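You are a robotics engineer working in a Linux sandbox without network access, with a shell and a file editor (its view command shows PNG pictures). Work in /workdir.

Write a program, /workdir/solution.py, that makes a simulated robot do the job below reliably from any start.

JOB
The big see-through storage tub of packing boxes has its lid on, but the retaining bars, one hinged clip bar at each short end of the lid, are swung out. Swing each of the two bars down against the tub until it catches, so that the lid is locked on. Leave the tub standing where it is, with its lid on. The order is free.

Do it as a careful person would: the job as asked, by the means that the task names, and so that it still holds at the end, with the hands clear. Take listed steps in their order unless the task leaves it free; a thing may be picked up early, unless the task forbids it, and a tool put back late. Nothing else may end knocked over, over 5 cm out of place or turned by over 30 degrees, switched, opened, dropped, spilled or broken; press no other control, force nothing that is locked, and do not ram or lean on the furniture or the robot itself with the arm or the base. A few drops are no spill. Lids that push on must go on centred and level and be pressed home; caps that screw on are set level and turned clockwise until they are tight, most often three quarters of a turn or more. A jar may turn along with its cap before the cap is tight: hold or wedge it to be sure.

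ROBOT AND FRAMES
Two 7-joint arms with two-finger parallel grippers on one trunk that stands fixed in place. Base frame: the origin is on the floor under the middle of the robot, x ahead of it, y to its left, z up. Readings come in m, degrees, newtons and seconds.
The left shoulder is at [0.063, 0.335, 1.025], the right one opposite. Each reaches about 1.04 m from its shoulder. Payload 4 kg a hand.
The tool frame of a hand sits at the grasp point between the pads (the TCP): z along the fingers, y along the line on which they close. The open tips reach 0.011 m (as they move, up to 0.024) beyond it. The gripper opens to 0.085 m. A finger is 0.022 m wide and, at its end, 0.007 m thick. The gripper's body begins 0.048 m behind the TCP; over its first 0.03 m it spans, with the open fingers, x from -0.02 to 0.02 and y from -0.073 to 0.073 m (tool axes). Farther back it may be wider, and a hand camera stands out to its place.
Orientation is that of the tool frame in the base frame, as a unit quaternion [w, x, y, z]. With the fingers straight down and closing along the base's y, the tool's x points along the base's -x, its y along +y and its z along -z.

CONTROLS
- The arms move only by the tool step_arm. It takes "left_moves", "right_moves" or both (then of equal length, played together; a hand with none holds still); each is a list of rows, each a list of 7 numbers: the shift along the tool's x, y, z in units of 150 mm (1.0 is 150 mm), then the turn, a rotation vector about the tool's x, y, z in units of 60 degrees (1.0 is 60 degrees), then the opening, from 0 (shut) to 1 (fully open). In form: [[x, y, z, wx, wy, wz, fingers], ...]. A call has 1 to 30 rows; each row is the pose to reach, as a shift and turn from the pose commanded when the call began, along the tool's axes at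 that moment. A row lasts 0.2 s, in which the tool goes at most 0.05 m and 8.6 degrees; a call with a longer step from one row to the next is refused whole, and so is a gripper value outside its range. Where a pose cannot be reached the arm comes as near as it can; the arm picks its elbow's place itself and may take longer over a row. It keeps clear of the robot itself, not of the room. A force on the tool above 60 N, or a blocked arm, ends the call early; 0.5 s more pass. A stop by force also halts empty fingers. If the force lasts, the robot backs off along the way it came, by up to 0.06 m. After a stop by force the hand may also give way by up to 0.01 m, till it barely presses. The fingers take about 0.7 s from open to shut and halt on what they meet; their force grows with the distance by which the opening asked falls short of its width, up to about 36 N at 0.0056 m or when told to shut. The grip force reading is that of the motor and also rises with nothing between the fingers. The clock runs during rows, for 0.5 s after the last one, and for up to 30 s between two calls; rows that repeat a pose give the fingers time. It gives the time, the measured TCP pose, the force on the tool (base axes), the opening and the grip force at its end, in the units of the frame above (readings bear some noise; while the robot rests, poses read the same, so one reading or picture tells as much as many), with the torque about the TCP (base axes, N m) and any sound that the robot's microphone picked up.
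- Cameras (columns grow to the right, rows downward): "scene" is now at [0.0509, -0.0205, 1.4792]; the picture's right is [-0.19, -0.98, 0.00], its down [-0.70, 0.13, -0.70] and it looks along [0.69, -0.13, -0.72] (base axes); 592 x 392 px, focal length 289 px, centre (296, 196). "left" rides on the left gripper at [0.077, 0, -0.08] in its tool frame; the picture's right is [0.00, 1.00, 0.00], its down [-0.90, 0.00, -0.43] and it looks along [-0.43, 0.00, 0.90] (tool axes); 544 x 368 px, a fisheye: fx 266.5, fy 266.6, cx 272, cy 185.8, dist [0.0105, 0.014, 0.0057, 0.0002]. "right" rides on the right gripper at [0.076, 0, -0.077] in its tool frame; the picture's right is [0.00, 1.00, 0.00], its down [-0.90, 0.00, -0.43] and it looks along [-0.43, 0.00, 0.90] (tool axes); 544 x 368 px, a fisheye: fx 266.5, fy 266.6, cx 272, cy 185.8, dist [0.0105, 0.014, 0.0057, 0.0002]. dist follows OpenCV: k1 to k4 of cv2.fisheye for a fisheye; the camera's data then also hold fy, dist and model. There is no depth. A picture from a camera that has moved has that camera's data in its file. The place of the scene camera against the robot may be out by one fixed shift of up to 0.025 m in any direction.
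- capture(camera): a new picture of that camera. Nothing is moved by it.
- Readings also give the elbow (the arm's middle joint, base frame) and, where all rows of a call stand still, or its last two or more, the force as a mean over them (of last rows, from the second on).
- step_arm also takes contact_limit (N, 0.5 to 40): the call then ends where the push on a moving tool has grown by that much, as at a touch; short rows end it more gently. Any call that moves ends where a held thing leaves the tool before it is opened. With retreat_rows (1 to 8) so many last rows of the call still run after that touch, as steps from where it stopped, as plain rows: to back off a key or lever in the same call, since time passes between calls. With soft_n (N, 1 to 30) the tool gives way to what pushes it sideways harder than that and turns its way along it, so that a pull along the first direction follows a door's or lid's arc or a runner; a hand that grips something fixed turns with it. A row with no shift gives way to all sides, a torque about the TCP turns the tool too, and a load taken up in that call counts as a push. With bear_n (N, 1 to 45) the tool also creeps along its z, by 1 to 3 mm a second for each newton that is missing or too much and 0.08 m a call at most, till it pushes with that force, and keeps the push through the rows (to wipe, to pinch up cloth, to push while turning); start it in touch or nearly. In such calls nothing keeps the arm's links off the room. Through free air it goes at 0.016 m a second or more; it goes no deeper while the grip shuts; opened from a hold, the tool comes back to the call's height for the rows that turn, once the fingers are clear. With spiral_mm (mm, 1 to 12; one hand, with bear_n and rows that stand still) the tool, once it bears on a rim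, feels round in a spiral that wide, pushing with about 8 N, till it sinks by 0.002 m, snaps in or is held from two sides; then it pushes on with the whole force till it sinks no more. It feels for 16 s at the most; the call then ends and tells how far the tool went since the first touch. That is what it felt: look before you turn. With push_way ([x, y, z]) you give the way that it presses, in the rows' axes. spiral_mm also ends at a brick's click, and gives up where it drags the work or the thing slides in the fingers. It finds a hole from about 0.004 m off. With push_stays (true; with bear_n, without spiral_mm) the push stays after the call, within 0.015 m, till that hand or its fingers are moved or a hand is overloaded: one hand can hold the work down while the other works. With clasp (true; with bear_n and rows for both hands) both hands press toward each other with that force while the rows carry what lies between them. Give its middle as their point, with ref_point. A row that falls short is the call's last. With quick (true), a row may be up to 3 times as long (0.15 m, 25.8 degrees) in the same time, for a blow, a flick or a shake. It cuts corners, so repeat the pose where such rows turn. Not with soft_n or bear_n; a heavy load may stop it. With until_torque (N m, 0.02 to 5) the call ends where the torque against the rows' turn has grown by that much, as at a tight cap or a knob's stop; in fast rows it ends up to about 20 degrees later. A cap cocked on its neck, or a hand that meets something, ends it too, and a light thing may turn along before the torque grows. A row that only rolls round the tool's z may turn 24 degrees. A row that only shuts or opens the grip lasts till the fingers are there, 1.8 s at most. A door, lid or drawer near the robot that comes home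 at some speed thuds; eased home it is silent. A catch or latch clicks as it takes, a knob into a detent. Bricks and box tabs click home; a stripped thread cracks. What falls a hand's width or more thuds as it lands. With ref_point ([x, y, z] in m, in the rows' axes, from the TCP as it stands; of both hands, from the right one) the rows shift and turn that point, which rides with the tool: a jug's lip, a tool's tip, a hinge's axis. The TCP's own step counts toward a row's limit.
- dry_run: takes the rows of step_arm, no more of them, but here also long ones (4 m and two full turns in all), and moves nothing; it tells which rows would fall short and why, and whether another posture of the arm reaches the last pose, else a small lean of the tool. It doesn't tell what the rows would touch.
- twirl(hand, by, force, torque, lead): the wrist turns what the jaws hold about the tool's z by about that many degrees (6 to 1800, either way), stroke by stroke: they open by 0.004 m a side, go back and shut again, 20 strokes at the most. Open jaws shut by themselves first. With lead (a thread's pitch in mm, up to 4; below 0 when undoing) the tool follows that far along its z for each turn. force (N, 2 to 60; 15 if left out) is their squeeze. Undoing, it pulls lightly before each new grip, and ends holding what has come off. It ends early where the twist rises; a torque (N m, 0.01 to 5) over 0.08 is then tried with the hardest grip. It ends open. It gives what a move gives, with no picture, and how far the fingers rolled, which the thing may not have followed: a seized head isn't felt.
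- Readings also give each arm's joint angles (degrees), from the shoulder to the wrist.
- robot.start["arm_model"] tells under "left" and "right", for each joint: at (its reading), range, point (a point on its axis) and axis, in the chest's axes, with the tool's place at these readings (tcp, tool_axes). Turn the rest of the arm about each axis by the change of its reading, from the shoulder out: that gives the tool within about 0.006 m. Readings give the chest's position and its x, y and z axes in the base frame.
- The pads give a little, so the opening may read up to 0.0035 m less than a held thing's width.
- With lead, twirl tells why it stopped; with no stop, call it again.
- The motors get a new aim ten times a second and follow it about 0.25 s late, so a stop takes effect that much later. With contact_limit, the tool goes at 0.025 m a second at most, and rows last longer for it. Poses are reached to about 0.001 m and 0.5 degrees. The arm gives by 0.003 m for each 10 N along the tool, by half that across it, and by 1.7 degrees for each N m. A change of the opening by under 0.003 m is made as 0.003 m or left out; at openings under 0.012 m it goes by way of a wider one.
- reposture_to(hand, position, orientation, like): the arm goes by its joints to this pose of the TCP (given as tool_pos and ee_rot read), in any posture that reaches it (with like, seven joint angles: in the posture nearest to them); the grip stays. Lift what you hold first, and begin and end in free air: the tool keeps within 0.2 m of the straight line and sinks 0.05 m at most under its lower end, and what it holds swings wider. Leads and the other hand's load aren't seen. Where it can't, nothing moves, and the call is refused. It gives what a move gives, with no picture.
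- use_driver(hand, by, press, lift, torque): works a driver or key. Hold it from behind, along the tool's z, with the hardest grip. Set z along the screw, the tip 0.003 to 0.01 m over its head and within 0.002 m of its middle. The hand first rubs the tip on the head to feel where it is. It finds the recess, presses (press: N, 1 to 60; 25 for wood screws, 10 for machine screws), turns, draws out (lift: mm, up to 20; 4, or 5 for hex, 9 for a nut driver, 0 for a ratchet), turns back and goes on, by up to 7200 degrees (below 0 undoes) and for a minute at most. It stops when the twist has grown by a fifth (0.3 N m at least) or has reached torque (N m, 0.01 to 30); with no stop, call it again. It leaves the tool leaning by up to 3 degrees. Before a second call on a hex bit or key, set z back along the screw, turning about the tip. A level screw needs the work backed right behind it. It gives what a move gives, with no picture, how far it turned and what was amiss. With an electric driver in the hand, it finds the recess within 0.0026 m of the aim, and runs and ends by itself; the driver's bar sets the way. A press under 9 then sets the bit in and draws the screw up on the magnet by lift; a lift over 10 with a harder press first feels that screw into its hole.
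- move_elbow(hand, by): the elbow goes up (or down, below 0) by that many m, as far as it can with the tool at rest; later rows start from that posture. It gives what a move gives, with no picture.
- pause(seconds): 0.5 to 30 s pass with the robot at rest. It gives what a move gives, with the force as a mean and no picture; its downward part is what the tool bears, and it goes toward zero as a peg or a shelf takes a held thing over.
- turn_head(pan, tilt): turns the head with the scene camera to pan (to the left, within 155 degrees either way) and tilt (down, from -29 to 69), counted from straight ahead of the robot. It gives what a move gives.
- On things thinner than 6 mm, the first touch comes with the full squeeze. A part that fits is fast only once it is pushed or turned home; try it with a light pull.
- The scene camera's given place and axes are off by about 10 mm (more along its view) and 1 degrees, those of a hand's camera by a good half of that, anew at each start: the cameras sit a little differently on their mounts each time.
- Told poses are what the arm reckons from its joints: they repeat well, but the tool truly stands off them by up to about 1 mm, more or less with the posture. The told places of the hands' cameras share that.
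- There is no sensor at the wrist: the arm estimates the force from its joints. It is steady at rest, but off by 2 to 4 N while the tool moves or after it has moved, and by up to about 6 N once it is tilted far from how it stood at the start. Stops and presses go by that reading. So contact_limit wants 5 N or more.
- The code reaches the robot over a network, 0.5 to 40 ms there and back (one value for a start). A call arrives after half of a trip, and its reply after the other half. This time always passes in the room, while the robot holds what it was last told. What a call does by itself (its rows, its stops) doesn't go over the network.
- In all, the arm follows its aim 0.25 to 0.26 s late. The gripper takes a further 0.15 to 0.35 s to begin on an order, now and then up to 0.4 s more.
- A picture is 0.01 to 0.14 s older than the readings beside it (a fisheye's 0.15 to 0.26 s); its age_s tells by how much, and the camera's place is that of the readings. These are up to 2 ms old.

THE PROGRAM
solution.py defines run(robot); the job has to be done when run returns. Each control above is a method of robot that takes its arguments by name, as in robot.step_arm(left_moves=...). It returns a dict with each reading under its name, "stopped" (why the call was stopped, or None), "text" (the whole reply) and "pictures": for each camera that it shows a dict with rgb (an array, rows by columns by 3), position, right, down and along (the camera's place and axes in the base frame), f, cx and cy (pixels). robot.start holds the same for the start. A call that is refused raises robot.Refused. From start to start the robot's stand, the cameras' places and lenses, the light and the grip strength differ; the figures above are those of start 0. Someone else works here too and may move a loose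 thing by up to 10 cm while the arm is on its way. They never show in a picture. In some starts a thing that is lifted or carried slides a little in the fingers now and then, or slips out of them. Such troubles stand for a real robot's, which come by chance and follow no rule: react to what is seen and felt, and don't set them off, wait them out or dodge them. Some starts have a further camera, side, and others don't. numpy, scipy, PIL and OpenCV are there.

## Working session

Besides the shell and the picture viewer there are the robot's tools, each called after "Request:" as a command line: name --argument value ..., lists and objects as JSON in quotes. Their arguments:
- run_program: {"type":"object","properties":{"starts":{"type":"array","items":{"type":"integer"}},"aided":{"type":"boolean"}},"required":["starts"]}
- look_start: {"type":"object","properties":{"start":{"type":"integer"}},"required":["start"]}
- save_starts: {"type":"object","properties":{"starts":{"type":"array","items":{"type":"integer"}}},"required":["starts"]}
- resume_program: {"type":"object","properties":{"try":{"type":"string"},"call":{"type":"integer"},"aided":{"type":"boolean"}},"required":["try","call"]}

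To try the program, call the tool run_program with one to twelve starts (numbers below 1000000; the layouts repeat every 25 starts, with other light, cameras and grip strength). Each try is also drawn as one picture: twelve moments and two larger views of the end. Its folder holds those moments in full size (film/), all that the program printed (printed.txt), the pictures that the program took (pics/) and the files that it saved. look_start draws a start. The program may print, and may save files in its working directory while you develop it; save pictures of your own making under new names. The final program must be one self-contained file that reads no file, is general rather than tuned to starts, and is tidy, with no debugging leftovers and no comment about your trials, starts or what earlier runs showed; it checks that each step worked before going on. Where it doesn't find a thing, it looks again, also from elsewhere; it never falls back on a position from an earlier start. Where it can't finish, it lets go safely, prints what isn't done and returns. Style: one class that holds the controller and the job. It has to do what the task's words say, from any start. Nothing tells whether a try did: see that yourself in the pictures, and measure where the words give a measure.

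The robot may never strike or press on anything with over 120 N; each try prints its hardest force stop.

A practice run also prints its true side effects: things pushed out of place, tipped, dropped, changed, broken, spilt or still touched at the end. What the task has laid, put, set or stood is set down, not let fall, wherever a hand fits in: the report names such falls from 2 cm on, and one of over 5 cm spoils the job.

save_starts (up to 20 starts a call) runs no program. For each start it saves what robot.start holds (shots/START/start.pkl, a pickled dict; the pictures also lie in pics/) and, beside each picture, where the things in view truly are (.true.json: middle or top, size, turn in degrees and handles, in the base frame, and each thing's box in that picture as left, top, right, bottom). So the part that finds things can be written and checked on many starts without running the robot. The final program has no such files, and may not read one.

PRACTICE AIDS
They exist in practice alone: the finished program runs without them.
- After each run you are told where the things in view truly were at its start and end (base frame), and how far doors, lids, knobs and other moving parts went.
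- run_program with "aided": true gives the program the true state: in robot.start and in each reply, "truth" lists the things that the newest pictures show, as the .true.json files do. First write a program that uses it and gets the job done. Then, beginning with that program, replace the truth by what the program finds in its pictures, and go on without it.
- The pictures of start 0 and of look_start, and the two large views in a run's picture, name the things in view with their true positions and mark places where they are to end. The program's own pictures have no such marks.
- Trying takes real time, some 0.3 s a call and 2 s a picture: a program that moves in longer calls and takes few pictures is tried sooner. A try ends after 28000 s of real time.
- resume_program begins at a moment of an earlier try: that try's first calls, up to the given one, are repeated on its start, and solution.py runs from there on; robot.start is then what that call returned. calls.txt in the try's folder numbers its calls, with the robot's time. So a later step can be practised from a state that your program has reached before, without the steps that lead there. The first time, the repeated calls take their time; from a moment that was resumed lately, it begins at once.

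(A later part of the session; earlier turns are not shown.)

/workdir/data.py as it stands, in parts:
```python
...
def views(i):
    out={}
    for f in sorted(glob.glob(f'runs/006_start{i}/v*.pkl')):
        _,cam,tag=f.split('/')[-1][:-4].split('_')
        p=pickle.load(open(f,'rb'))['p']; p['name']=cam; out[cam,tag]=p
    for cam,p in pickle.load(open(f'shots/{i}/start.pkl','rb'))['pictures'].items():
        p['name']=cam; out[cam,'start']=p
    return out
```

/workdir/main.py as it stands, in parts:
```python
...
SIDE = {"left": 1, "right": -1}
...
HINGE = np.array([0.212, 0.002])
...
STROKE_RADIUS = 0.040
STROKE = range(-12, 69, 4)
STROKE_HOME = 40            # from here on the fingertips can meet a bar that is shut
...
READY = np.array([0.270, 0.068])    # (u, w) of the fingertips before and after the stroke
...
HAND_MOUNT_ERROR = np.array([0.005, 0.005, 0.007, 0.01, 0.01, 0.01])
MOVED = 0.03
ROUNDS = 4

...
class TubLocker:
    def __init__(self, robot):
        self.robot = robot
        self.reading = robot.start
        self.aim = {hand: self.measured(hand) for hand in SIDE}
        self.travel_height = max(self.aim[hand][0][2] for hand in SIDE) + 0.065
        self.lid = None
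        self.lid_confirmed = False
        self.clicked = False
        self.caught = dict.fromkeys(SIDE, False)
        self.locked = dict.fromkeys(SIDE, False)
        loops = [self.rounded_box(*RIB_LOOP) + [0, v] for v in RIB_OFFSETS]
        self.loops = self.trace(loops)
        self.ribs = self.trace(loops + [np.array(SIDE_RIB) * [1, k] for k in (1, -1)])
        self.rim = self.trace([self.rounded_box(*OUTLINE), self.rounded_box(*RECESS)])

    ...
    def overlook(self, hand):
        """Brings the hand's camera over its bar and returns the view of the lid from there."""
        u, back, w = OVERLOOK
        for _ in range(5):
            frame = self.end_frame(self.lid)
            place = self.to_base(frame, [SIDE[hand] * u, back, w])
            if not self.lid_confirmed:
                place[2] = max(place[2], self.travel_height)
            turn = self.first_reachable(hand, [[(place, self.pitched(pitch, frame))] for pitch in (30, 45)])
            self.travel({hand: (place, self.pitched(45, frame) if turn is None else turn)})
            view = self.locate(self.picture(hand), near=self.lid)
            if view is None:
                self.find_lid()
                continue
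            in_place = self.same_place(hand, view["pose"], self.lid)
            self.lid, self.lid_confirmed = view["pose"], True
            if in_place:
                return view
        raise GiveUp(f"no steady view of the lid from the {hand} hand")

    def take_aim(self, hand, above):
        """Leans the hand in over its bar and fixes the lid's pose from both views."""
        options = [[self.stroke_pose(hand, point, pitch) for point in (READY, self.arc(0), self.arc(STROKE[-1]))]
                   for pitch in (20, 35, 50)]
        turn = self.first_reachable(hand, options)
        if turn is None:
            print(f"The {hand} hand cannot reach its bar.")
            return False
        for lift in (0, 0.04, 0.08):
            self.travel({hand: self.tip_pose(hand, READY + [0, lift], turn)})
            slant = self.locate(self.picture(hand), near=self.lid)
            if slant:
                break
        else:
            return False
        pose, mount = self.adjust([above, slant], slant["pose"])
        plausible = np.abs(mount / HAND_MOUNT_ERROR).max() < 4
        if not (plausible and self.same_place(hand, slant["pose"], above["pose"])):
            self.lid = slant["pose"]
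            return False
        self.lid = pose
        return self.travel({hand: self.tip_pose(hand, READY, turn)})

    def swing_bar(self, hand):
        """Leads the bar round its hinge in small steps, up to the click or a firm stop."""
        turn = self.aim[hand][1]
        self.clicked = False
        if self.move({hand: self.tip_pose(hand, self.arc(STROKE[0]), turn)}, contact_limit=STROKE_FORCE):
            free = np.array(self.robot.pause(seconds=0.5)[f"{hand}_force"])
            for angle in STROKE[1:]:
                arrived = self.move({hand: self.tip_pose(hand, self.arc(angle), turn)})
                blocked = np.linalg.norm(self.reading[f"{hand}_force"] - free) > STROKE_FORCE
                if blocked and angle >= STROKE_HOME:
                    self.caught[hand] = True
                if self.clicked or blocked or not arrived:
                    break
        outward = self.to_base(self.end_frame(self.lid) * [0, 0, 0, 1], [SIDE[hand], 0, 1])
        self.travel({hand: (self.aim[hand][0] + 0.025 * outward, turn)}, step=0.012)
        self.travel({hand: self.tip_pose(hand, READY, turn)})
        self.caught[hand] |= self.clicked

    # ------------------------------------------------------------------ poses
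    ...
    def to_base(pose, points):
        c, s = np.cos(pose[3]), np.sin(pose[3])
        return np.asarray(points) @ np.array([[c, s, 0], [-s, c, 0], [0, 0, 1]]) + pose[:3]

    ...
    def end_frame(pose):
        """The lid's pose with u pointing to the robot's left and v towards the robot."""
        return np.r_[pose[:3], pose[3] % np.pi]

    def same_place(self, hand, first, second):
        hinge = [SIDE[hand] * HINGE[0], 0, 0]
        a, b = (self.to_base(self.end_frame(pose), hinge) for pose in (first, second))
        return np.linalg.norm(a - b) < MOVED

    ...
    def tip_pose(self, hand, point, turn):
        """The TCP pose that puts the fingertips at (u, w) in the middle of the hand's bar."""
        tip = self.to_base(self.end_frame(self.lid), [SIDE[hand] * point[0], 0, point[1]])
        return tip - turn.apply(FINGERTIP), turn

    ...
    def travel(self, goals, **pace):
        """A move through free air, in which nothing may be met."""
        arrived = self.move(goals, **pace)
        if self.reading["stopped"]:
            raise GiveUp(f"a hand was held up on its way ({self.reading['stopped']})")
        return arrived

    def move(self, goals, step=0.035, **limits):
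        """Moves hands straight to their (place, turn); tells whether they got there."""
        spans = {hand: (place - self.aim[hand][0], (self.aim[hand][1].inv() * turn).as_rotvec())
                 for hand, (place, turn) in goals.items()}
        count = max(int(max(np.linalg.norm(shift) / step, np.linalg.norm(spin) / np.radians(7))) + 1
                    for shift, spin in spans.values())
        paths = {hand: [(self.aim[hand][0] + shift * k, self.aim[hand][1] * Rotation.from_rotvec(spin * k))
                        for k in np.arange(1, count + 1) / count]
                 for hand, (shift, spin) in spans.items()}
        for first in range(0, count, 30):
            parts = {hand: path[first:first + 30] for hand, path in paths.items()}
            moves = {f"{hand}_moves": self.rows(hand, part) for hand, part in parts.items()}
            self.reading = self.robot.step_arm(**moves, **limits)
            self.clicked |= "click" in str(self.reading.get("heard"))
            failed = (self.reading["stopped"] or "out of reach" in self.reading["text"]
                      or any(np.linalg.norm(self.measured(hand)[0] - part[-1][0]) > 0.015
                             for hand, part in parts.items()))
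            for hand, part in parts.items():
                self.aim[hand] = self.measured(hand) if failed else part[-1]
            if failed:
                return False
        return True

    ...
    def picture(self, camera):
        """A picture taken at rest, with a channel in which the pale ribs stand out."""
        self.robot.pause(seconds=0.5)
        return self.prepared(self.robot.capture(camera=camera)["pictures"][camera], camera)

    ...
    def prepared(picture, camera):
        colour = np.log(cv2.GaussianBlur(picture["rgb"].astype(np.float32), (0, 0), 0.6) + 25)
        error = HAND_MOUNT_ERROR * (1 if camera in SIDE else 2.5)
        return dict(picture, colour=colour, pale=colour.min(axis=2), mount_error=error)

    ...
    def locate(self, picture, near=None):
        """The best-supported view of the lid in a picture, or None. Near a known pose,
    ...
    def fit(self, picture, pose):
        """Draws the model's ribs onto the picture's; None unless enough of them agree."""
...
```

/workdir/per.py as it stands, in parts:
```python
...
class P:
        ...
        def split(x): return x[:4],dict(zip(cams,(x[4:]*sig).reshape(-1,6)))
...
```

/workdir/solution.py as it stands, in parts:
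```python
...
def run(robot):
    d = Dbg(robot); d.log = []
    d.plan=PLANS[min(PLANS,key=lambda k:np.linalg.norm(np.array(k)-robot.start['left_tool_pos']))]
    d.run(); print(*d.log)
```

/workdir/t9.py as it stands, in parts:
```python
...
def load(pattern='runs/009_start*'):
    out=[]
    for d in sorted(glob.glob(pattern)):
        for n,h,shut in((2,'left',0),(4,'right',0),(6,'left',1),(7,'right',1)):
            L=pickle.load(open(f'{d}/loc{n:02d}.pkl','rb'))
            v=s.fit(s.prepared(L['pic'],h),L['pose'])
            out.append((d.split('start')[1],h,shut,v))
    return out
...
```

Request:
run_program --starts '[12,13,14,15,17]' --aided true

```text
start 12: the program ran to its end; ended at 168 s after 123 calls; force stops 0; side effects: none; picture: runs/010_start12/film.png
truly, at the start (base frame, m): storage tub's left clip middle [0.53, -0.29, 1.158], turned to 39.8 degrees (shut 0.0, open 40.0); storage tub's right clip middle [0.53, 0.19, 1.158], turned to 39.8 degrees (shut 0.0, open 40.0); dropped paper liner middle [0.514, -0.008, 1.167], its own corners [[0.544, -0.036, 1.167], [0.543, 0.022, 1.167], [0.485, 0.02, 1.167], [0.485, -0.039, 1.167]], 100% lying open; storage tub lid middle [0.53, -0.05, 1.153], turned 90.0 degrees; gift bag box middle [0.467, -0.012, 1.005], turned 90.0 degrees; storage tub middle [0.53, -0.05, 1.032], turned 90.0 degrees; sticker box middle [0.586, 0.062, 1.007], turned 90.0 degrees; cake case box middle [0.558, -0.074, 1.015], turned 90.0 degrees; ribbon box middle [0.49, -0.186, 1.01], turned 90.0 degrees; twist tie box middle [0.62, -0.117, 1.0], turned 90.0 degrees
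truly, at the end (base frame, m): storage tub's left clip middle [0.53, -0.277, 1.143], turned to -0.0 degrees (shut 0.0, open 40.0); storage tub's right clip middle [0.53, 0.177, 1.143], turned to -0.0 degrees (shut 0.0, open 40.0); ribbon box middle [0.49, -0.187, 1.01], turned 90.0 degrees; storage tub lid middle [0.53, -0.05, 1.153], turned 90.0 degrees; dropped paper liner middle [0.514, -0.008, 1.167], its own corners [[0.544, -0.036, 1.167], [0.543, 0.022, 1.167], [0.485, 0.02, 1.167], [0.485, -0.039, 1.167]], 100% lying open; kettle lid middle [0.761, 0.295, 1.125], turned to -0.0 degrees (shut 0.0, open 82.0)
truly, parts that move: storage tub's left clip turns from 0 (shut) to 40 (open) degrees: 39.8 at the start, -0 to 39.9 on the way, -0 at the end; storage tub's right clip turns from 0 (shut) to 40 (open) degrees: 39.8 at the start, -0 to 39.8 on the way, -0 at the end; kettle lid turns from 0 (shut) to 82 (open) degrees: -0 at the start, -0 to -0 on the way, -0 at the end; kettle switch turns from 0 (shut) to 14 (open) degrees: 0 at the start, 0 to 0 on the way, 0 at the end; tap spout turns from 0 (shut) to 60 (open) degrees: 0 at the start, 0 to 0 on the way, 0 at the end
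The bar on the robot's left is locked.
The bar on the robot's right is locked.
[left (-0.1, 0, 0) caught False click False at 8 F 16] [right (-0.015, 0, 0) caught True click True at 8 F 7] [left (0.1, 0, 0) caught False click False at 68 F 4] [left (-0.03, 0, 0) caught True click True at -8 F 5]

start 13: the program ran to its end; ended at 99 s after 69 calls; force stops 0; side effects: none; picture: runs/010_start13/film.png
truly, at the start (base frame, m): storage tub's left clip middle [0.58, -0.24, 1.158], turned to 39.8 degrees (shut 0.0, open 40.0); storage tub's right clip middle [0.58, 0.24, 1.158], turned to 39.8 degrees (shut 0.0, open 40.0); dropped paper liner middle [0.564, 0.042, 1.167], its own corners [[0.594, 0.014, 1.167], [0.593, 0.072, 1.167], [0.535, 0.07, 1.167], [0.535, 0.011, 1.167]], 100% lying open; storage tub lid middle [0.58, 0.0, 1.153], turned 90.0 degrees; gift bag box middle [0.517, 0.038, 1.005], turned 90.0 degrees; storage tub middle [0.58, 0.0, 1.032], turned 90.0 degrees; sticker box middle [0.636, 0.112, 1.007], turned 90.0 degrees; cake case box middle [0.608, -0.024, 1.015], turned 90.0 degrees; ribbon box middle [0.54, -0.136, 1.01], turned 90.0 degrees
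truly, at the end (base frame, m): storage tub's left clip middle [0.58, -0.227, 1.143], turned to 0.1 degrees (shut 0.0, open 40.0); storage tub's right clip middle [0.58, 0.227, 1.143], turned to 0.0 degrees (shut 0.0, open 40.0); dropped paper liner middle [0.564, 0.042, 1.167], its own corners [[0.594, 0.014, 1.167], [0.593, 0.072, 1.167], [0.534, 0.07, 1.167], [0.535, 0.011, 1.167]], 100% lying open; ribbon box middle [0.54, -0.136, 1.01], turned 90.0 degrees; storage tub lid middle [0.58, 0.0, 1.153], turned 90.0 degrees
truly, parts that move: storage tub's left clip turns from 0 (shut) to 40 (open) degrees: 39.8 at the start, 0.1 to 39.9 on the way, 0.1 at the end; storage tub's right clip turns from 0 (shut) to 40 (open) degrees: 39.8 at the start, 0 to 39.8 on the way, 0 at the end; kettle lid turns from 0 (shut) to 82 (open) degrees: -0 at the start, -0 to -0 on the way, -0 at the end; kettle switch turns from 0 (shut) to 14 (open) degrees: 0 at the start, 0 to 0 on the way, 0 at the end; tap spout turns from 0 (shut) to 60 (open) degrees: 0 at the start, 0 to 0 on the way, 0 at the end
The bar on the robot's left is locked.
The bar on the robot's right is locked.
[left (0.007, 0, 0.007) caught True click True at 56 F 4] [right (-0.007, 0, -0.007) caught True click True at 20 F 2]

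start 14: the program ran to its end; ended at 95 s after 68 calls; force stops 0; side effects: none; picture: runs/010_start14/film.png
truly, at the start (base frame, m): storage tub's left clip middle [0.53, -0.24, 1.158], turned to 39.8 degrees (shut 0.0, open 40.0); storage tub's right clip middle [0.53, 0.24, 1.158], turned to 39.8 degrees (shut 0.0, open 40.0); dropped paper liner middle [0.514, 0.042, 1.167], its own corners [[0.544, 0.014, 1.167], [0.543, 0.072, 1.167], [0.485, 0.07, 1.167], [0.485, 0.011, 1.167]], 100% lying open; storage tub lid middle [0.53, 0.0, 1.153], turned 90.0 degrees; gift bag box middle [0.467, 0.038, 1.005], turned 90.0 degrees; storage tub middle [0.53, 0.0, 1.032], turned 90.0 degrees; sticker box middle [0.586, 0.112, 1.007], turned 90.0 degrees; cake case box middle [0.558, -0.024, 1.015], turned 90.0 degrees; ribbon box middle [0.49, -0.136, 1.01], turned 90.0 degrees
truly, at the end (base frame, m): storage tub's left clip middle [0.53, -0.227, 1.143], turned to -0.0 degrees (shut 0.0, open 40.0); storage tub's right clip middle [0.53, 0.227, 1.143], turned to 0.0 degrees (shut 0.0, open 40.0); dropped paper liner middle [0.514, 0.042, 1.167], its own corners [[0.544, 0.014, 1.167], [0.543, 0.073, 1.167], [0.484, 0.07, 1.167], [0.485, 0.011, 1.167]], 100% lying open; ribbon box middle [0.49, -0.136, 1.01], turned 90.0 degrees; kettle lid middle [0.761, 0.345, 1.125], turned to -0.0 degrees (shut 0.0, open 82.0); storage tub lid middle [0.53, 0.0, 1.153], turned 90.0 degrees; sticker box middle [0.586, 0.112, 1.007], turned 90.0 degrees
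truly, parts that move: storage tub's left clip turns from 0 (shut) to 40 (open) degrees: 39.8 at the start, -0 to 39.9 on the way, -0 at the end; storage tub's right clip turns from 0 (shut) to 40 (open) degrees: 39.8 at the start, 0 to 39.8 on the way, 0 at the end; kettle lid turns from 0 (shut) to 82 (open) degrees: -0 at the start, -0 to -0 on the way, -0 at the end; kettle switch turns from 0 (shut) to 14 (open) degrees: 0 at the start, 0 to 0 on the way, 0 at the end; tap spout turns from 0 (shut) to 60 (open) degrees: 0 at the start, 0 to 0 on the way, 0 at the end
The bar on the robot's left is locked.
The bar on the robot's right is locked.
[left (0.007, 0, -0.007) caught True click True at 40 F 5] [right (-0.007, 0, 0.007) caught True click True at 32 F 7]

start 15: the program ran to its end; ended at 266 s after 221 calls; force stops 0; side effects: storage tub/cap came off; picture: runs/010_start15/film.png
truly, at the start (base frame, m): storage tub's left clip middle [0.53, -0.29, 1.158], turned to 39.8 degrees (shut 0.0, open 40.0); storage tub's right clip middle [0.53, 0.191, 1.158], turned to 39.8 degrees (shut 0.0, open 40.0); dropped paper liner middle [0.514, -0.008, 1.167], its own corners [[0.544, -0.036, 1.167], [0.543, 0.023, 1.167], [0.484, 0.02, 1.167], [0.485, -0.039, 1.167]], 100% lying open; storage tub lid middle [0.53, -0.05, 1.153], turned 90.0 degrees; gift bag box middle [0.467, -0.012, 1.005], turned 90.0 degrees; storage tub middle [0.53, -0.05, 1.032], turned 90.0 degrees; sticker box middle [0.586, 0.062, 1.007], turned 90.0 degrees; cake case box middle [0.558, -0.074, 1.015], turned 90.0 degrees; ribbon box middle [0.49, -0.186, 1.01], turned 90.0 degrees
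truly, at the end (base frame, m): storage tub's left clip middle [0.531, -0.273, 1.142], turned to 0.1 degrees (shut 0.0, open 40.0); storage tub's right clip middle [0.53, 0.181, 1.142], turned to 0.0 degrees (shut 0.0, open 40.0); ribbon box middle [0.49, -0.187, 1.01], turned 90.0 degrees; storage tub lid middle [0.53, -0.046, 1.152], turned 90.0 degrees; dropped paper liner middle [0.514, -0.005, 1.167], its own corners [[0.544, -0.033, 1.167], [0.543, 0.025, 1.167], [0.485, 0.023, 1.167], [0.486, -0.036, 1.167]], 100% lying open; kettle lid middle [0.76, 0.295, 1.125], turned to -0.0 degrees (shut 0.0, open 82.0)
truly, parts that move: storage tub's left clip turns from 0 (shut) to 40 (open) degrees: 39.8 at the start, 0.1 to 39.9 on the way, 0.1 at the end; storage tub's right clip turns from 0 (shut) to 40 (open) degrees: 39.8 at the start, 0 to 39.9 on the way, 0 at the end; kettle lid turns from 0 (shut) to 82 (open) degrees: -0 at the start, -0 to -0 on the way, -0 at the end; kettle switch turns from 0 (shut) to 14 (open) degrees: 0 at the start, 0 to 0 on the way, 0 at the end; tap spout turns from 0 (shut) to 60 (open) degrees: 0 at the start, 0 to 0 on the way, 0 at the end
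The bar on the robot's left is locked.
The bar on the robot's right is locked.
[left (0, -0.1, 0) caught False click False at 68 F 7] [right (0, 0.1, 0) caught False click False at 68 F 7] [left (-0.02, 0.1, 0) caught True click False at 40 F 13] [right (0.02, 0, 0) caught False click False at 68 F 6] [left (0, -0.066, 0) caught True click True at 44 F 4] [right (0, -0.05, 0) caught True click True at 44 F 5]

start 17: the program ran to its end; ended at 165 s after 138 calls; force stops 0; side effects: none; picture: runs/010_start17/film.png
truly, at the start (base frame, m): storage tub's left clip middle [0.53, -0.24, 1.158], turned to 39.8 degrees (shut 0.0, open 40.0); storage tub's right clip middle [0.53, 0.24, 1.158], turned to 39.8 degrees (shut 0.0, open 40.0); dropped paper liner middle [0.514, 0.042, 1.167], its own corners [[0.544, 0.014, 1.167], [0.543, 0.072, 1.167], [0.485, 0.07, 1.167], [0.485, 0.011, 1.167]], 100% lying open; storage tub lid middle [0.53, 0.0, 1.153], turned 90.0 degrees; gift bag box middle [0.467, 0.038, 1.005], turned 90.0 degrees; storage tub middle [0.53, 0.0, 1.032], turned 90.0 degrees; sticker box middle [0.586, 0.112, 1.007], turned 90.0 degrees; cake case box middle [0.558, -0.024, 1.015], turned 90.0 degrees; ribbon box middle [0.49, -0.136, 1.01], turned 90.0 degrees
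truly, at the end (base frame, m): storage tub's left clip middle [0.53, -0.227, 1.143], turned to -0.0 degrees (shut 0.0, open 40.0); storage tub's right clip middle [0.53, 0.227, 1.143], turned to -0.0 degrees (shut 0.0, open 40.0); dropped paper liner middle [0.515, 0.042, 1.167], its own corners [[0.545, 0.014, 1.167], [0.543, 0.072, 1.167], [0.485, 0.07, 1.167], [0.486, 0.011, 1.167]], 100% lying open; ribbon box middle [0.49, -0.137, 1.01], turned 90.0 degrees; kettle lid middle [0.761, 0.345, 1.125], turned to -0.0 degrees (shut 0.0, open 82.0); storage tub lid middle [0.53, 0.0, 1.153], turned 90.0 degrees; sticker box middle [0.587, 0.112, 1.007], turned 90.0 degrees
truly, parts that move: storage tub's left clip turns from 0 (shut) to 40 (open) degrees: 39.8 at the start, 0 to 39.9 on the way, -0 at the end; storage tub's right clip turns from 0 (shut) to 40 (open) degrees: 39.8 at the start, 0 to 39.8 on the way, -0 at the end; kettle lid turns from 0 (shut) to 82 (open) degrees: -0 at the start, -0 to -0 on the way, -0 at the end; kettle switch turns from 0 (shut) to 14 (open) degrees: 0 at the start, 0 to 0 on the way, 0 at the end; tap spout turns from 0 (shut) to 60 (open) degrees: 0 at the start, 0 to 0 on the way, 0 at the end
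The bar on the robot's left is locked.
The bar on the robot's right is locked.
[left (0, 0, 0) caught True click True at 44 F 5] [right (0, 0, 0) caught True click True at 44 F 7] [left (0, 0, 0) caught True click False at 64 F 10] [right (0, 0, 0) caught True click False at 64 F 15]
```

View /workdir/runs/010_start15/film.png

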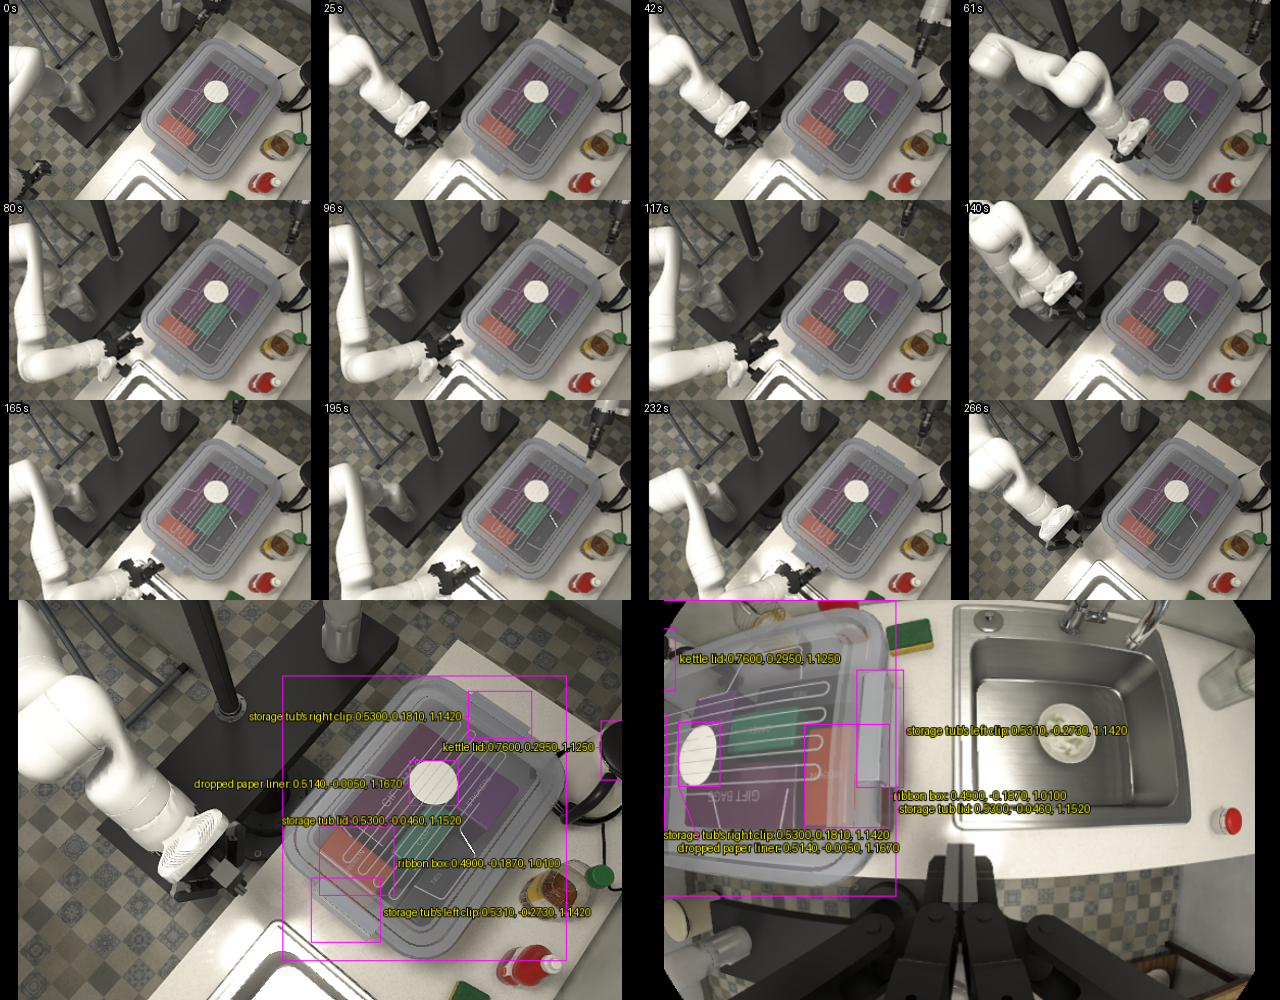

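```bash
cd /workdir && cat > t11.py <<'E'
import sys,glob,json,cv2,pickle,numpy as np
import main as S
np.set_printoptions(precision=1,suppress=True,linewidth=170)
class R: start=pickle.load(open('shots/0/start.pkl','rb'))
s=S.TubLocker(R)
d=sys.argv[1]
for f in sorted(glob.glob(d+'/pics/*.png')):
    if '000_' in f: continue
    p=json.load(open(f[:-4]+'.json')); p['rgb']=cv2.imread(f)[:,:,::-1]
    for k in('position','right','down','along'): p[k]=np.array(p[k])
    h=f[:-4].split('_')[-1]
    v=s.locate(s.prepared(p,h),np.array([.53,-.05,1.167,np.pi/2]))
    print(f[-13:],p['position'][2], v and s.end_frame(v['pose'])*[1000,1000,1000,57.3], v and v['support'])
E
python t11.py runs/010_start15; ls runs/010_start15/pics | grep -c true
```

```text
/007_left.png 1.4389 [ 518.2  -48.  1169.    89.4] 317
/012_left.png 1.4417 [ 520.7  -48.1 1168.1   89.3] 634
/017_left.png 1.3243 [ 521.7  -45.3 1167.2   89.7] 511
052_right.png 1.4364 [ 530.3  -49.3 1166.3   89.9] 648
057_right.png 1.4386 [ 530.4  -49.1 1166.2   89.9] 694
062_right.png 1.3216 [ 530.1  -49.7 1166.2   89.9] 667
/097_left.png 1.4384 [ 519.7  -48.7 1168.4   89.4] 666
/102_left.png 1.4409 [ 520.1  -47.5 1168.4   89.4] 630
/107_left.png 1.3243 [ 522.1  -45.3 1167.3   89.8] 501
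133_right.png 1.4371 [ 530.4  -50.4 1166.    90. ] 697
138_right.png 1.4382 [ 530.6  -50.4 1166.2   90. ] 694
143_right.png 1.3218 [ 530.8  -50.5 1166.3   90. ] 658
/176_left.png 1.4383 [ 520.7  -44.2 1168.6   89.6] 621
/181_left.png 1.3248 [ 521.6  -41.8 1166.6   89.9] 522
207_right.png 1.4379 [ 530.2  -45.8 1165.7   90. ] 681
211_right.png 1.4378 [ 530.6  -46.  1165.6   90. ] 695
216_right.png 1.3207 [ 530.4  -46.1 1165.8   90. ] 659
/242_left.png 1.4385 [ 520.   -43.6 1167.7   89.5] 594
/246_left.png 1.4412 [ 520.2  -43.7 1167.7   89.5] 619
251_right.png 1.441 [ 530.3  -45.8 1165.8   90. ] 697
0
```

```bash
cd /workdir && cat > dbg3.py <<'E'


class Dbg(TubLocker):
    on = None
    def lock_bars(self):
        for hand, offs in (("right", (0.020,)), ("left", (0.025, 0.016))):
            for du in offs:
                self.take_aim(hand, self.overlook(hand))
                f = self.end_frame(self.lid)
                self.lid = np.r_[self.to_base(f, [SIDE[hand] * du, 0, 0]), f[3]]
                self.travel({hand: self.tip_pose(hand, READY, self.aim[hand][1])})
                print(hand, du); self.on = hand
                self.swing_bar(hand); self.on = None
    def move(self, goals, **k):
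        r = super().move(goals, **k)
        if self.on:
            T = {t["name"]: t for t in self.reading["truth"]}
            lid = T.get("storage tub lid", {})
            clip = T.get("storage tub's %s clip" % ("left" if self.on == "right" else "right"), {})
            print("  ", self.last, lid.get("centre"), lid.get("tilt"), clip.get("now"), np.round(self.reading[self.on + "_force"]), self.reading.get("heard"))
        return r
    def arc(self, angle):
        self.last = angle
        return super().arc(angle)
def run(robot):
    Dbg(robot).run()
    print("." * 1500)
E
cat main.py dbg3.py > solution.py
```

```text
(no output)
```

Request:
run_program --starts '[15]' --aided true

```text
start 15: the program ran to its end; ended at 137 s after 110 calls; force stops 0; side effects: none; picture: runs/011_start15/film.png
truly, at the start (base frame, m): storage tub's left clip middle [0.53, -0.29, 1.158], turned to 39.8 degrees (shut 0.0, open 40.0); storage tub's right clip middle [0.53, 0.191, 1.158], turned to 39.8 degrees (shut 0.0, open 40.0); dropped paper liner middle [0.514, -0.008, 1.167], its own corners [[0.544, -0.036, 1.167], [0.543, 0.023, 1.167], [0.484, 0.02, 1.167], [0.485, -0.039, 1.167]], 100% lying open; storage tub lid middle [0.53, -0.05, 1.153], turned 90.0 degrees; gift bag box middle [0.467, -0.012, 1.005], turned 90.0 degrees; storage tub middle [0.53, -0.05, 1.032], turned 90.0 degrees; sticker box middle [0.586, 0.062, 1.007], turned 90.0 degrees; cake case box middle [0.558, -0.074, 1.015], turned 90.0 degrees; ribbon box middle [0.49, -0.186, 1.01], turned 90.0 degrees
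truly, at the end (base frame, m): storage tub's left clip middle [0.53, -0.288, 1.158], turned to 39.9 degrees (shut 0.0, open 40.0); storage tub's right clip middle [0.529, 0.18, 1.142], turned to 0.1 degrees (shut 0.0, open 40.0); ribbon box middle [0.49, -0.187, 1.01], turned 90.0 degrees; storage tub lid middle [0.529, -0.047, 1.152], turned 90.0 degrees; dropped paper liner middle [0.513, -0.006, 1.167], its own corners [[0.543, -0.034, 1.167], [0.542, 0.024, 1.167], [0.484, 0.021, 1.167], [0.485, -0.037, 1.167]], 100% lying open; kettle lid middle [0.76, 0.295, 1.125], turned to -0.0 degrees (shut 0.0, open 82.0)
truly, parts that move: storage tub's left clip turns from 0 (shut) to 40 (open) degrees: 39.8 at the start, 16.8 to 40 on the way, 39.9 at the end; storage tub's right clip turns from 0 (shut) to 40 (open) degrees: 39.8 at the start, 0.1 to 40 on the way, 0.1 at the end; kettle lid turns from 0 (shut) to 82 (open) degrees: -0 at the start, -0 to -0 on the way, -0 at the end; tap spout turns from 0 (shut) to 60 (open) degrees: 0 at the start, 0 to 0 on the way, 0 at the end; kettle switch turns from 0 (shut) to 14 (open) degrees: 0 at the start, 0 to 0 on the way, 0 at the end
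4 [0.529, -0.047, 1.152] 0 39.8 [2. 1. 0.] None
   8 [0.529, -0.047, 1.152] 0 39.8 [2. 0. 1.] None
   12 [0.529, -0.047, 1.152] 0 39.8 [2. 0. 3.] None
   16 [0.529, -0.047, 1.152] 0 39.8 [ 2. -0.  2.] None
   20 [0.529, -0.047, 1.152] 0 39.8 [ 3. -0.  2.] None
   24 [0.529, -0.047, 1.152] 0 38.3 [2. 2. 2.] None
   28 [0.529, -0.047, 1.152] 0 33.6 [3. 2. 1.] None
   32 [0.529, -0.047, 1.152] 0 30.5 [1. 1. 2.] None
   36 [0.529, -0.047, 1.152] 0 26.9 [2. 2. 2.] None
   40 [0.529, -0.047, 1.152] 0 23.1 [4. 2. 0.] None
   44 [0.529, -0.047, 1.152] 0 20.3 [1. 0. 1.] None
   48 [0.529, -0.047, 1.152] 0 17.1 [3. 3. 0.] None
   52 [0.529, -0.047, 1.152] 0 12.4 [2. 0. 1.] None
   56 [0.529, -0.047, 1.152] 0 9.0 [ 1.  2. -0.] None
   60 [0.529, -0.047, 1.152] 0 0.1 [1. 2. 2.] click
   60 [0.529, -0.047, 1.152] 0 0.1 [2. 1. 0.] None
   60 [0.529, -0.047, 1.152] 0 0.1 [ 4. -1.  0.] None
The bar on the robot's left is NOT known to be locked.
The bar on the robot's right is NOT known to be locked.
.........................................................................................................................................................................................................................................................................................................................................................................................................................................................................................................................................................................................................................................................................................................................................................................................................................................................................................................................................................................................................................................................................................................................................................................................................................................................................................................................................................................................................................................................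...................................................................................................
```

```bash
cd /workdir && grep -v '^\.\.\.' runs/011_start15/printed.txt | awk '!($1 ~ /^-?[0-9]+$/ && $1<20)'
```

```text
right 0.02
   20 [0.53, -0.05, 1.153] 0 39.8 [-2.  3.  2.] None
   24 [0.53, -0.05, 1.153] 0 39.8 [-2.  2.  2.] None
   28 [0.53, -0.05, 1.153] 0 39.8 [-2.  1.  2.] None
   32 [0.53, -0.05, 1.153] 0 39.8 [-2.  0.  2.] None
   36 [0.53, -0.05, 1.153] 0 39.5 [-2. -1.  2.] None
   40 [0.53, -0.05, 1.153] 0 36.1 [-3. -3.  3.] None
   44 [0.53, -0.05, 1.153] 0 32.2 [-2. -2.  2.] None
   48 [0.53, -0.05, 1.153] 0 27.6 [-2. -4.  1.] None
   52 [0.53, -0.05, 1.153] 0 25.4 [-2. -5. -0.] None
   56 [0.53, -0.046, 1.152] 0 24.8 [-2. -4.  0.] pop
   60 [0.53, -0.046, 1.152] 0 22.9 [-3. -6.  1.] None
   64 [0.53, -0.046, 1.152] 0 19.7 [-1. -6. -0.] None
   68 [0.53, -0.046, 1.153] 0 16.8 [-1. -6. -1.] None
   68 [0.53, -0.046, 1.152] 0 40.0 [-1.  2.  2.] snap
   68 [0.53, -0.046, 1.152] 0 40.0 [-2. -0.  0.] None
left 0.025
   20 [0.53, -0.046, 1.152] 0 39.9 [ 2. -0.  1.] None
   24 [0.53, -0.046, 1.152] 0 39.9 [1. 1. 0.] None
   28 [0.53, -0.046, 1.152] 0 39.9 [0. 0. 1.] None
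   32 [0.53, -0.046, 1.152] 0 39.9 [3. 0. 1.] None
   36 [0.53, -0.046, 1.152] 0 39.9 [ 2. -1. -0.] None
   40 [0.53, -0.046, 1.152] 0 39.9 [ 3. -0.  1.] None
   44 [0.53, -0.046, 1.152] 0 39.7 [3. 3. 0.] None
   48 [0.53, -0.046, 1.152] 0 40.0 [ 0.  1. -0.] None
   52 [0.53, -0.046, 1.152] 0 39.9 [ 3.  4. -1.] None
   56 [0.53, -0.046, 1.152] 0 39.9 [2. 3. 0.] None
   60 [0.53, -0.046, 1.152] 0 39.9 [ 3.  5. -0.] None
   64 [0.53, -0.046, 1.152] 0 39.8 [ 2.  6. -1.] None
   68 [0.53, -0.046, 1.152] 0 39.8 [1. 8. 0.] None
   68 [0.529, -0.047, 1.152] 0 39.8 [ 2. -0.  0.] pop
   68 [0.529, -0.047, 1.152] 0 39.8 [1. 0. 1.] None
left 0.016
   20 [0.529, -0.047, 1.152] 0 39.8 [ 3. -0.  2.] None
   24 [0.529, -0.047, 1.152] 0 38.3 [2. 2. 2.] None
   28 [0.529, -0.047, 1.152] 0 33.6 [3. 2. 1.] None
   32 [0.529, -0.047, 1.152] 0 30.5 [1. 1. 2.] None
   36 [0.529, -0.047, 1.152] 0 26.9 [2. 2. 2.] None
   40 [0.529, -0.047, 1.152] 0 23.1 [4. 2. 0.] None
   44 [0.529, -0.047, 1.152] 0 20.3 [1. 0. 1.] None
   48 [0.529, -0.047, 1.152] 0 17.1 [3. 3. 0.] None
   52 [0.529, -0.047, 1.152] 0 12.4 [2. 0. 1.] None
   56 [0.529, -0.047, 1.152] 0 9.0 [ 1.  2. -0.] None
   60 [0.529, -0.047, 1.152] 0 0.1 [1. 2. 2.] click
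   60 [0.529, -0.047, 1.152] 0 0.1 [2. 1. 0.] None
   60 [0.529, -0.047, 1.152] 0 0.1 [ 4. -1.  0.] None
The bar on the robot's left is NOT known to be locked.
The bar on the robot's right is NOT known to be locked.
```

```bash
cd /workdir && python - <<'E'
s=open('main.py').read()
def rep(a,b):
    global s
    assert s.count(a)==1,(s.count(a),a)
    s=s.replace(a,b)
rep('STROKE = range(-12, 69, 4)','STROKE = range(-12, 65, 4)')
rep('''        self.clicked = False
        self.caught =''','''        self.heard = ""
        self.caught =''')
rep('''        self.clicked = False
        if self.move''','''        self.heard = ""
        if self.move''')
rep('''            self.clicked |= "click" in str(self.reading.get("heard"))
''','''            self.heard += str(self.reading.get("heard") or "")
''')
rep('''                if self.clicked or blocked or not arrived:''','''                if "click" in self.heard or "pop" in self.heard or blocked or not arrived:''')
rep('''        self.caught[hand] |= self.clicked
''','''        self.caught[hand] |= "click" in self.heard
        if "pop" in self.heard:
            print("The lid was heard to come loose and may not be seated.")
''')
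rep('''        plausible = np.abs(mount / HAND_MOUNT_ERROR).max() < 4
        if not (plausible and self.same_place(hand, slant["pose"], above["pose"])):
            self.lid = slant["pose"]
            return False
        self.lid = pose
        return self.travel({hand: self.tip_pose(hand, READY, turn)})
''','''        plausible = np.abs(mount / HAND_MOUNT_ERROR).max() < 3.5
        if not (plausible and self.same_place(hand, slant["pose"], above["pose"], MOVED)):
            self.lid = slant["pose"]
            return False
        self.lid = pose
        last_look = self.fit(self.picture(hand), slant["pose"])
        if last_look is None or not self.same_place(hand, last_look["pose"], slant["pose"], NUDGED):
            return False
        return self.travel({hand: self.tip_pose(hand, READY, turn)})
''')
rep('''        """Leans the hand in over its bar and fixes the lid's pose from both views."""''',
'''        """Leans the hand in over its bar, fixes the lid's pose from both views and makes
        sure with a last look that the tub has stayed put."""''')
rep('''self.same_place(hand, view["pose"], self.lid)''','''self.same_place(hand, view["pose"], self.lid, MOVED)''')
rep('''    def same_place(self, hand, first, second):''','''    def same_place(self, hand, first, second, tolerance):''')
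rep('''        return np.linalg.norm(a - b) < MOVED''','''        return np.linalg.norm(a - b) < tolerance''')
rep('''MOVED = 0.03
ROUNDS = 4''','''MOVED = 0.03        # disagreement between views from different places that means a shifted tub
NUDGED = 0.005      # the same between two views from one place
ROUNDS = 5''')
open('main.py','w').write(s)

import pickle
plans={18:('none',0,5), 19:('none',0,999), 22:('none',2,4), 23:('none',1,2), 24:('shift',0,0)}
t={tuple(round(float(x),4) for x in pickle.load(open(f'shots/{i}/start.pkl','rb'))['left_tool_pos']):p for i,p in plans.items()}
open('dbg4.py','w').write('''

PLANS=%r
class Dbg(TubLocker):
    n=0
    def locate(self, picture, near=None):
        n=self.n; self.n+=1
        kind,a,b=self.plan
        v=None if kind=='none' and a<=n<b else super().locate(picture, near)
        if kind=='shift' and n==0: v['pose']=v['pose']+[0.07,-0.07,0,0.3]
        self.log.append(f"{v['support']}/{v['crosswise']}" if v else "None")
        return v
    def same_place(self, hand, a, b, tol):
        hinge = [SIDE[hand] * HINGE[0], 0, 0]
        self.log.append("d%%.1f" %% (1000*np.linalg.norm(self.to_base(self.end_frame(a),hinge)-self.to_base(self.end_frame(b),hinge))))
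        return super().same_place(hand,a,b,tol)
    def swing_bar(self, hand):
        super().swing_bar(hand)
        self.log.append(f"[{hand} {self.heard}]")
def run(robot):
    d = Dbg(robot); d.log = []
    d.plan=PLANS[min(PLANS,key=lambda k:np.linalg.norm(np.array(k)-robot.start['left_tool_pos']))]
    d.run(); print(d.plan,*d.log)
'''%t)
print(list(t))
E
cat main.py dbg4.py > solution.py
```

```text
[(0.3595, 0.1115, 1.2642), (0.3551, 0.1231, 1.2653), (0.3494, 0.1377, 1.264), (0.3342, 0.1728, 1.2647), (0.3579, 0.1156, 1.2646)]
```

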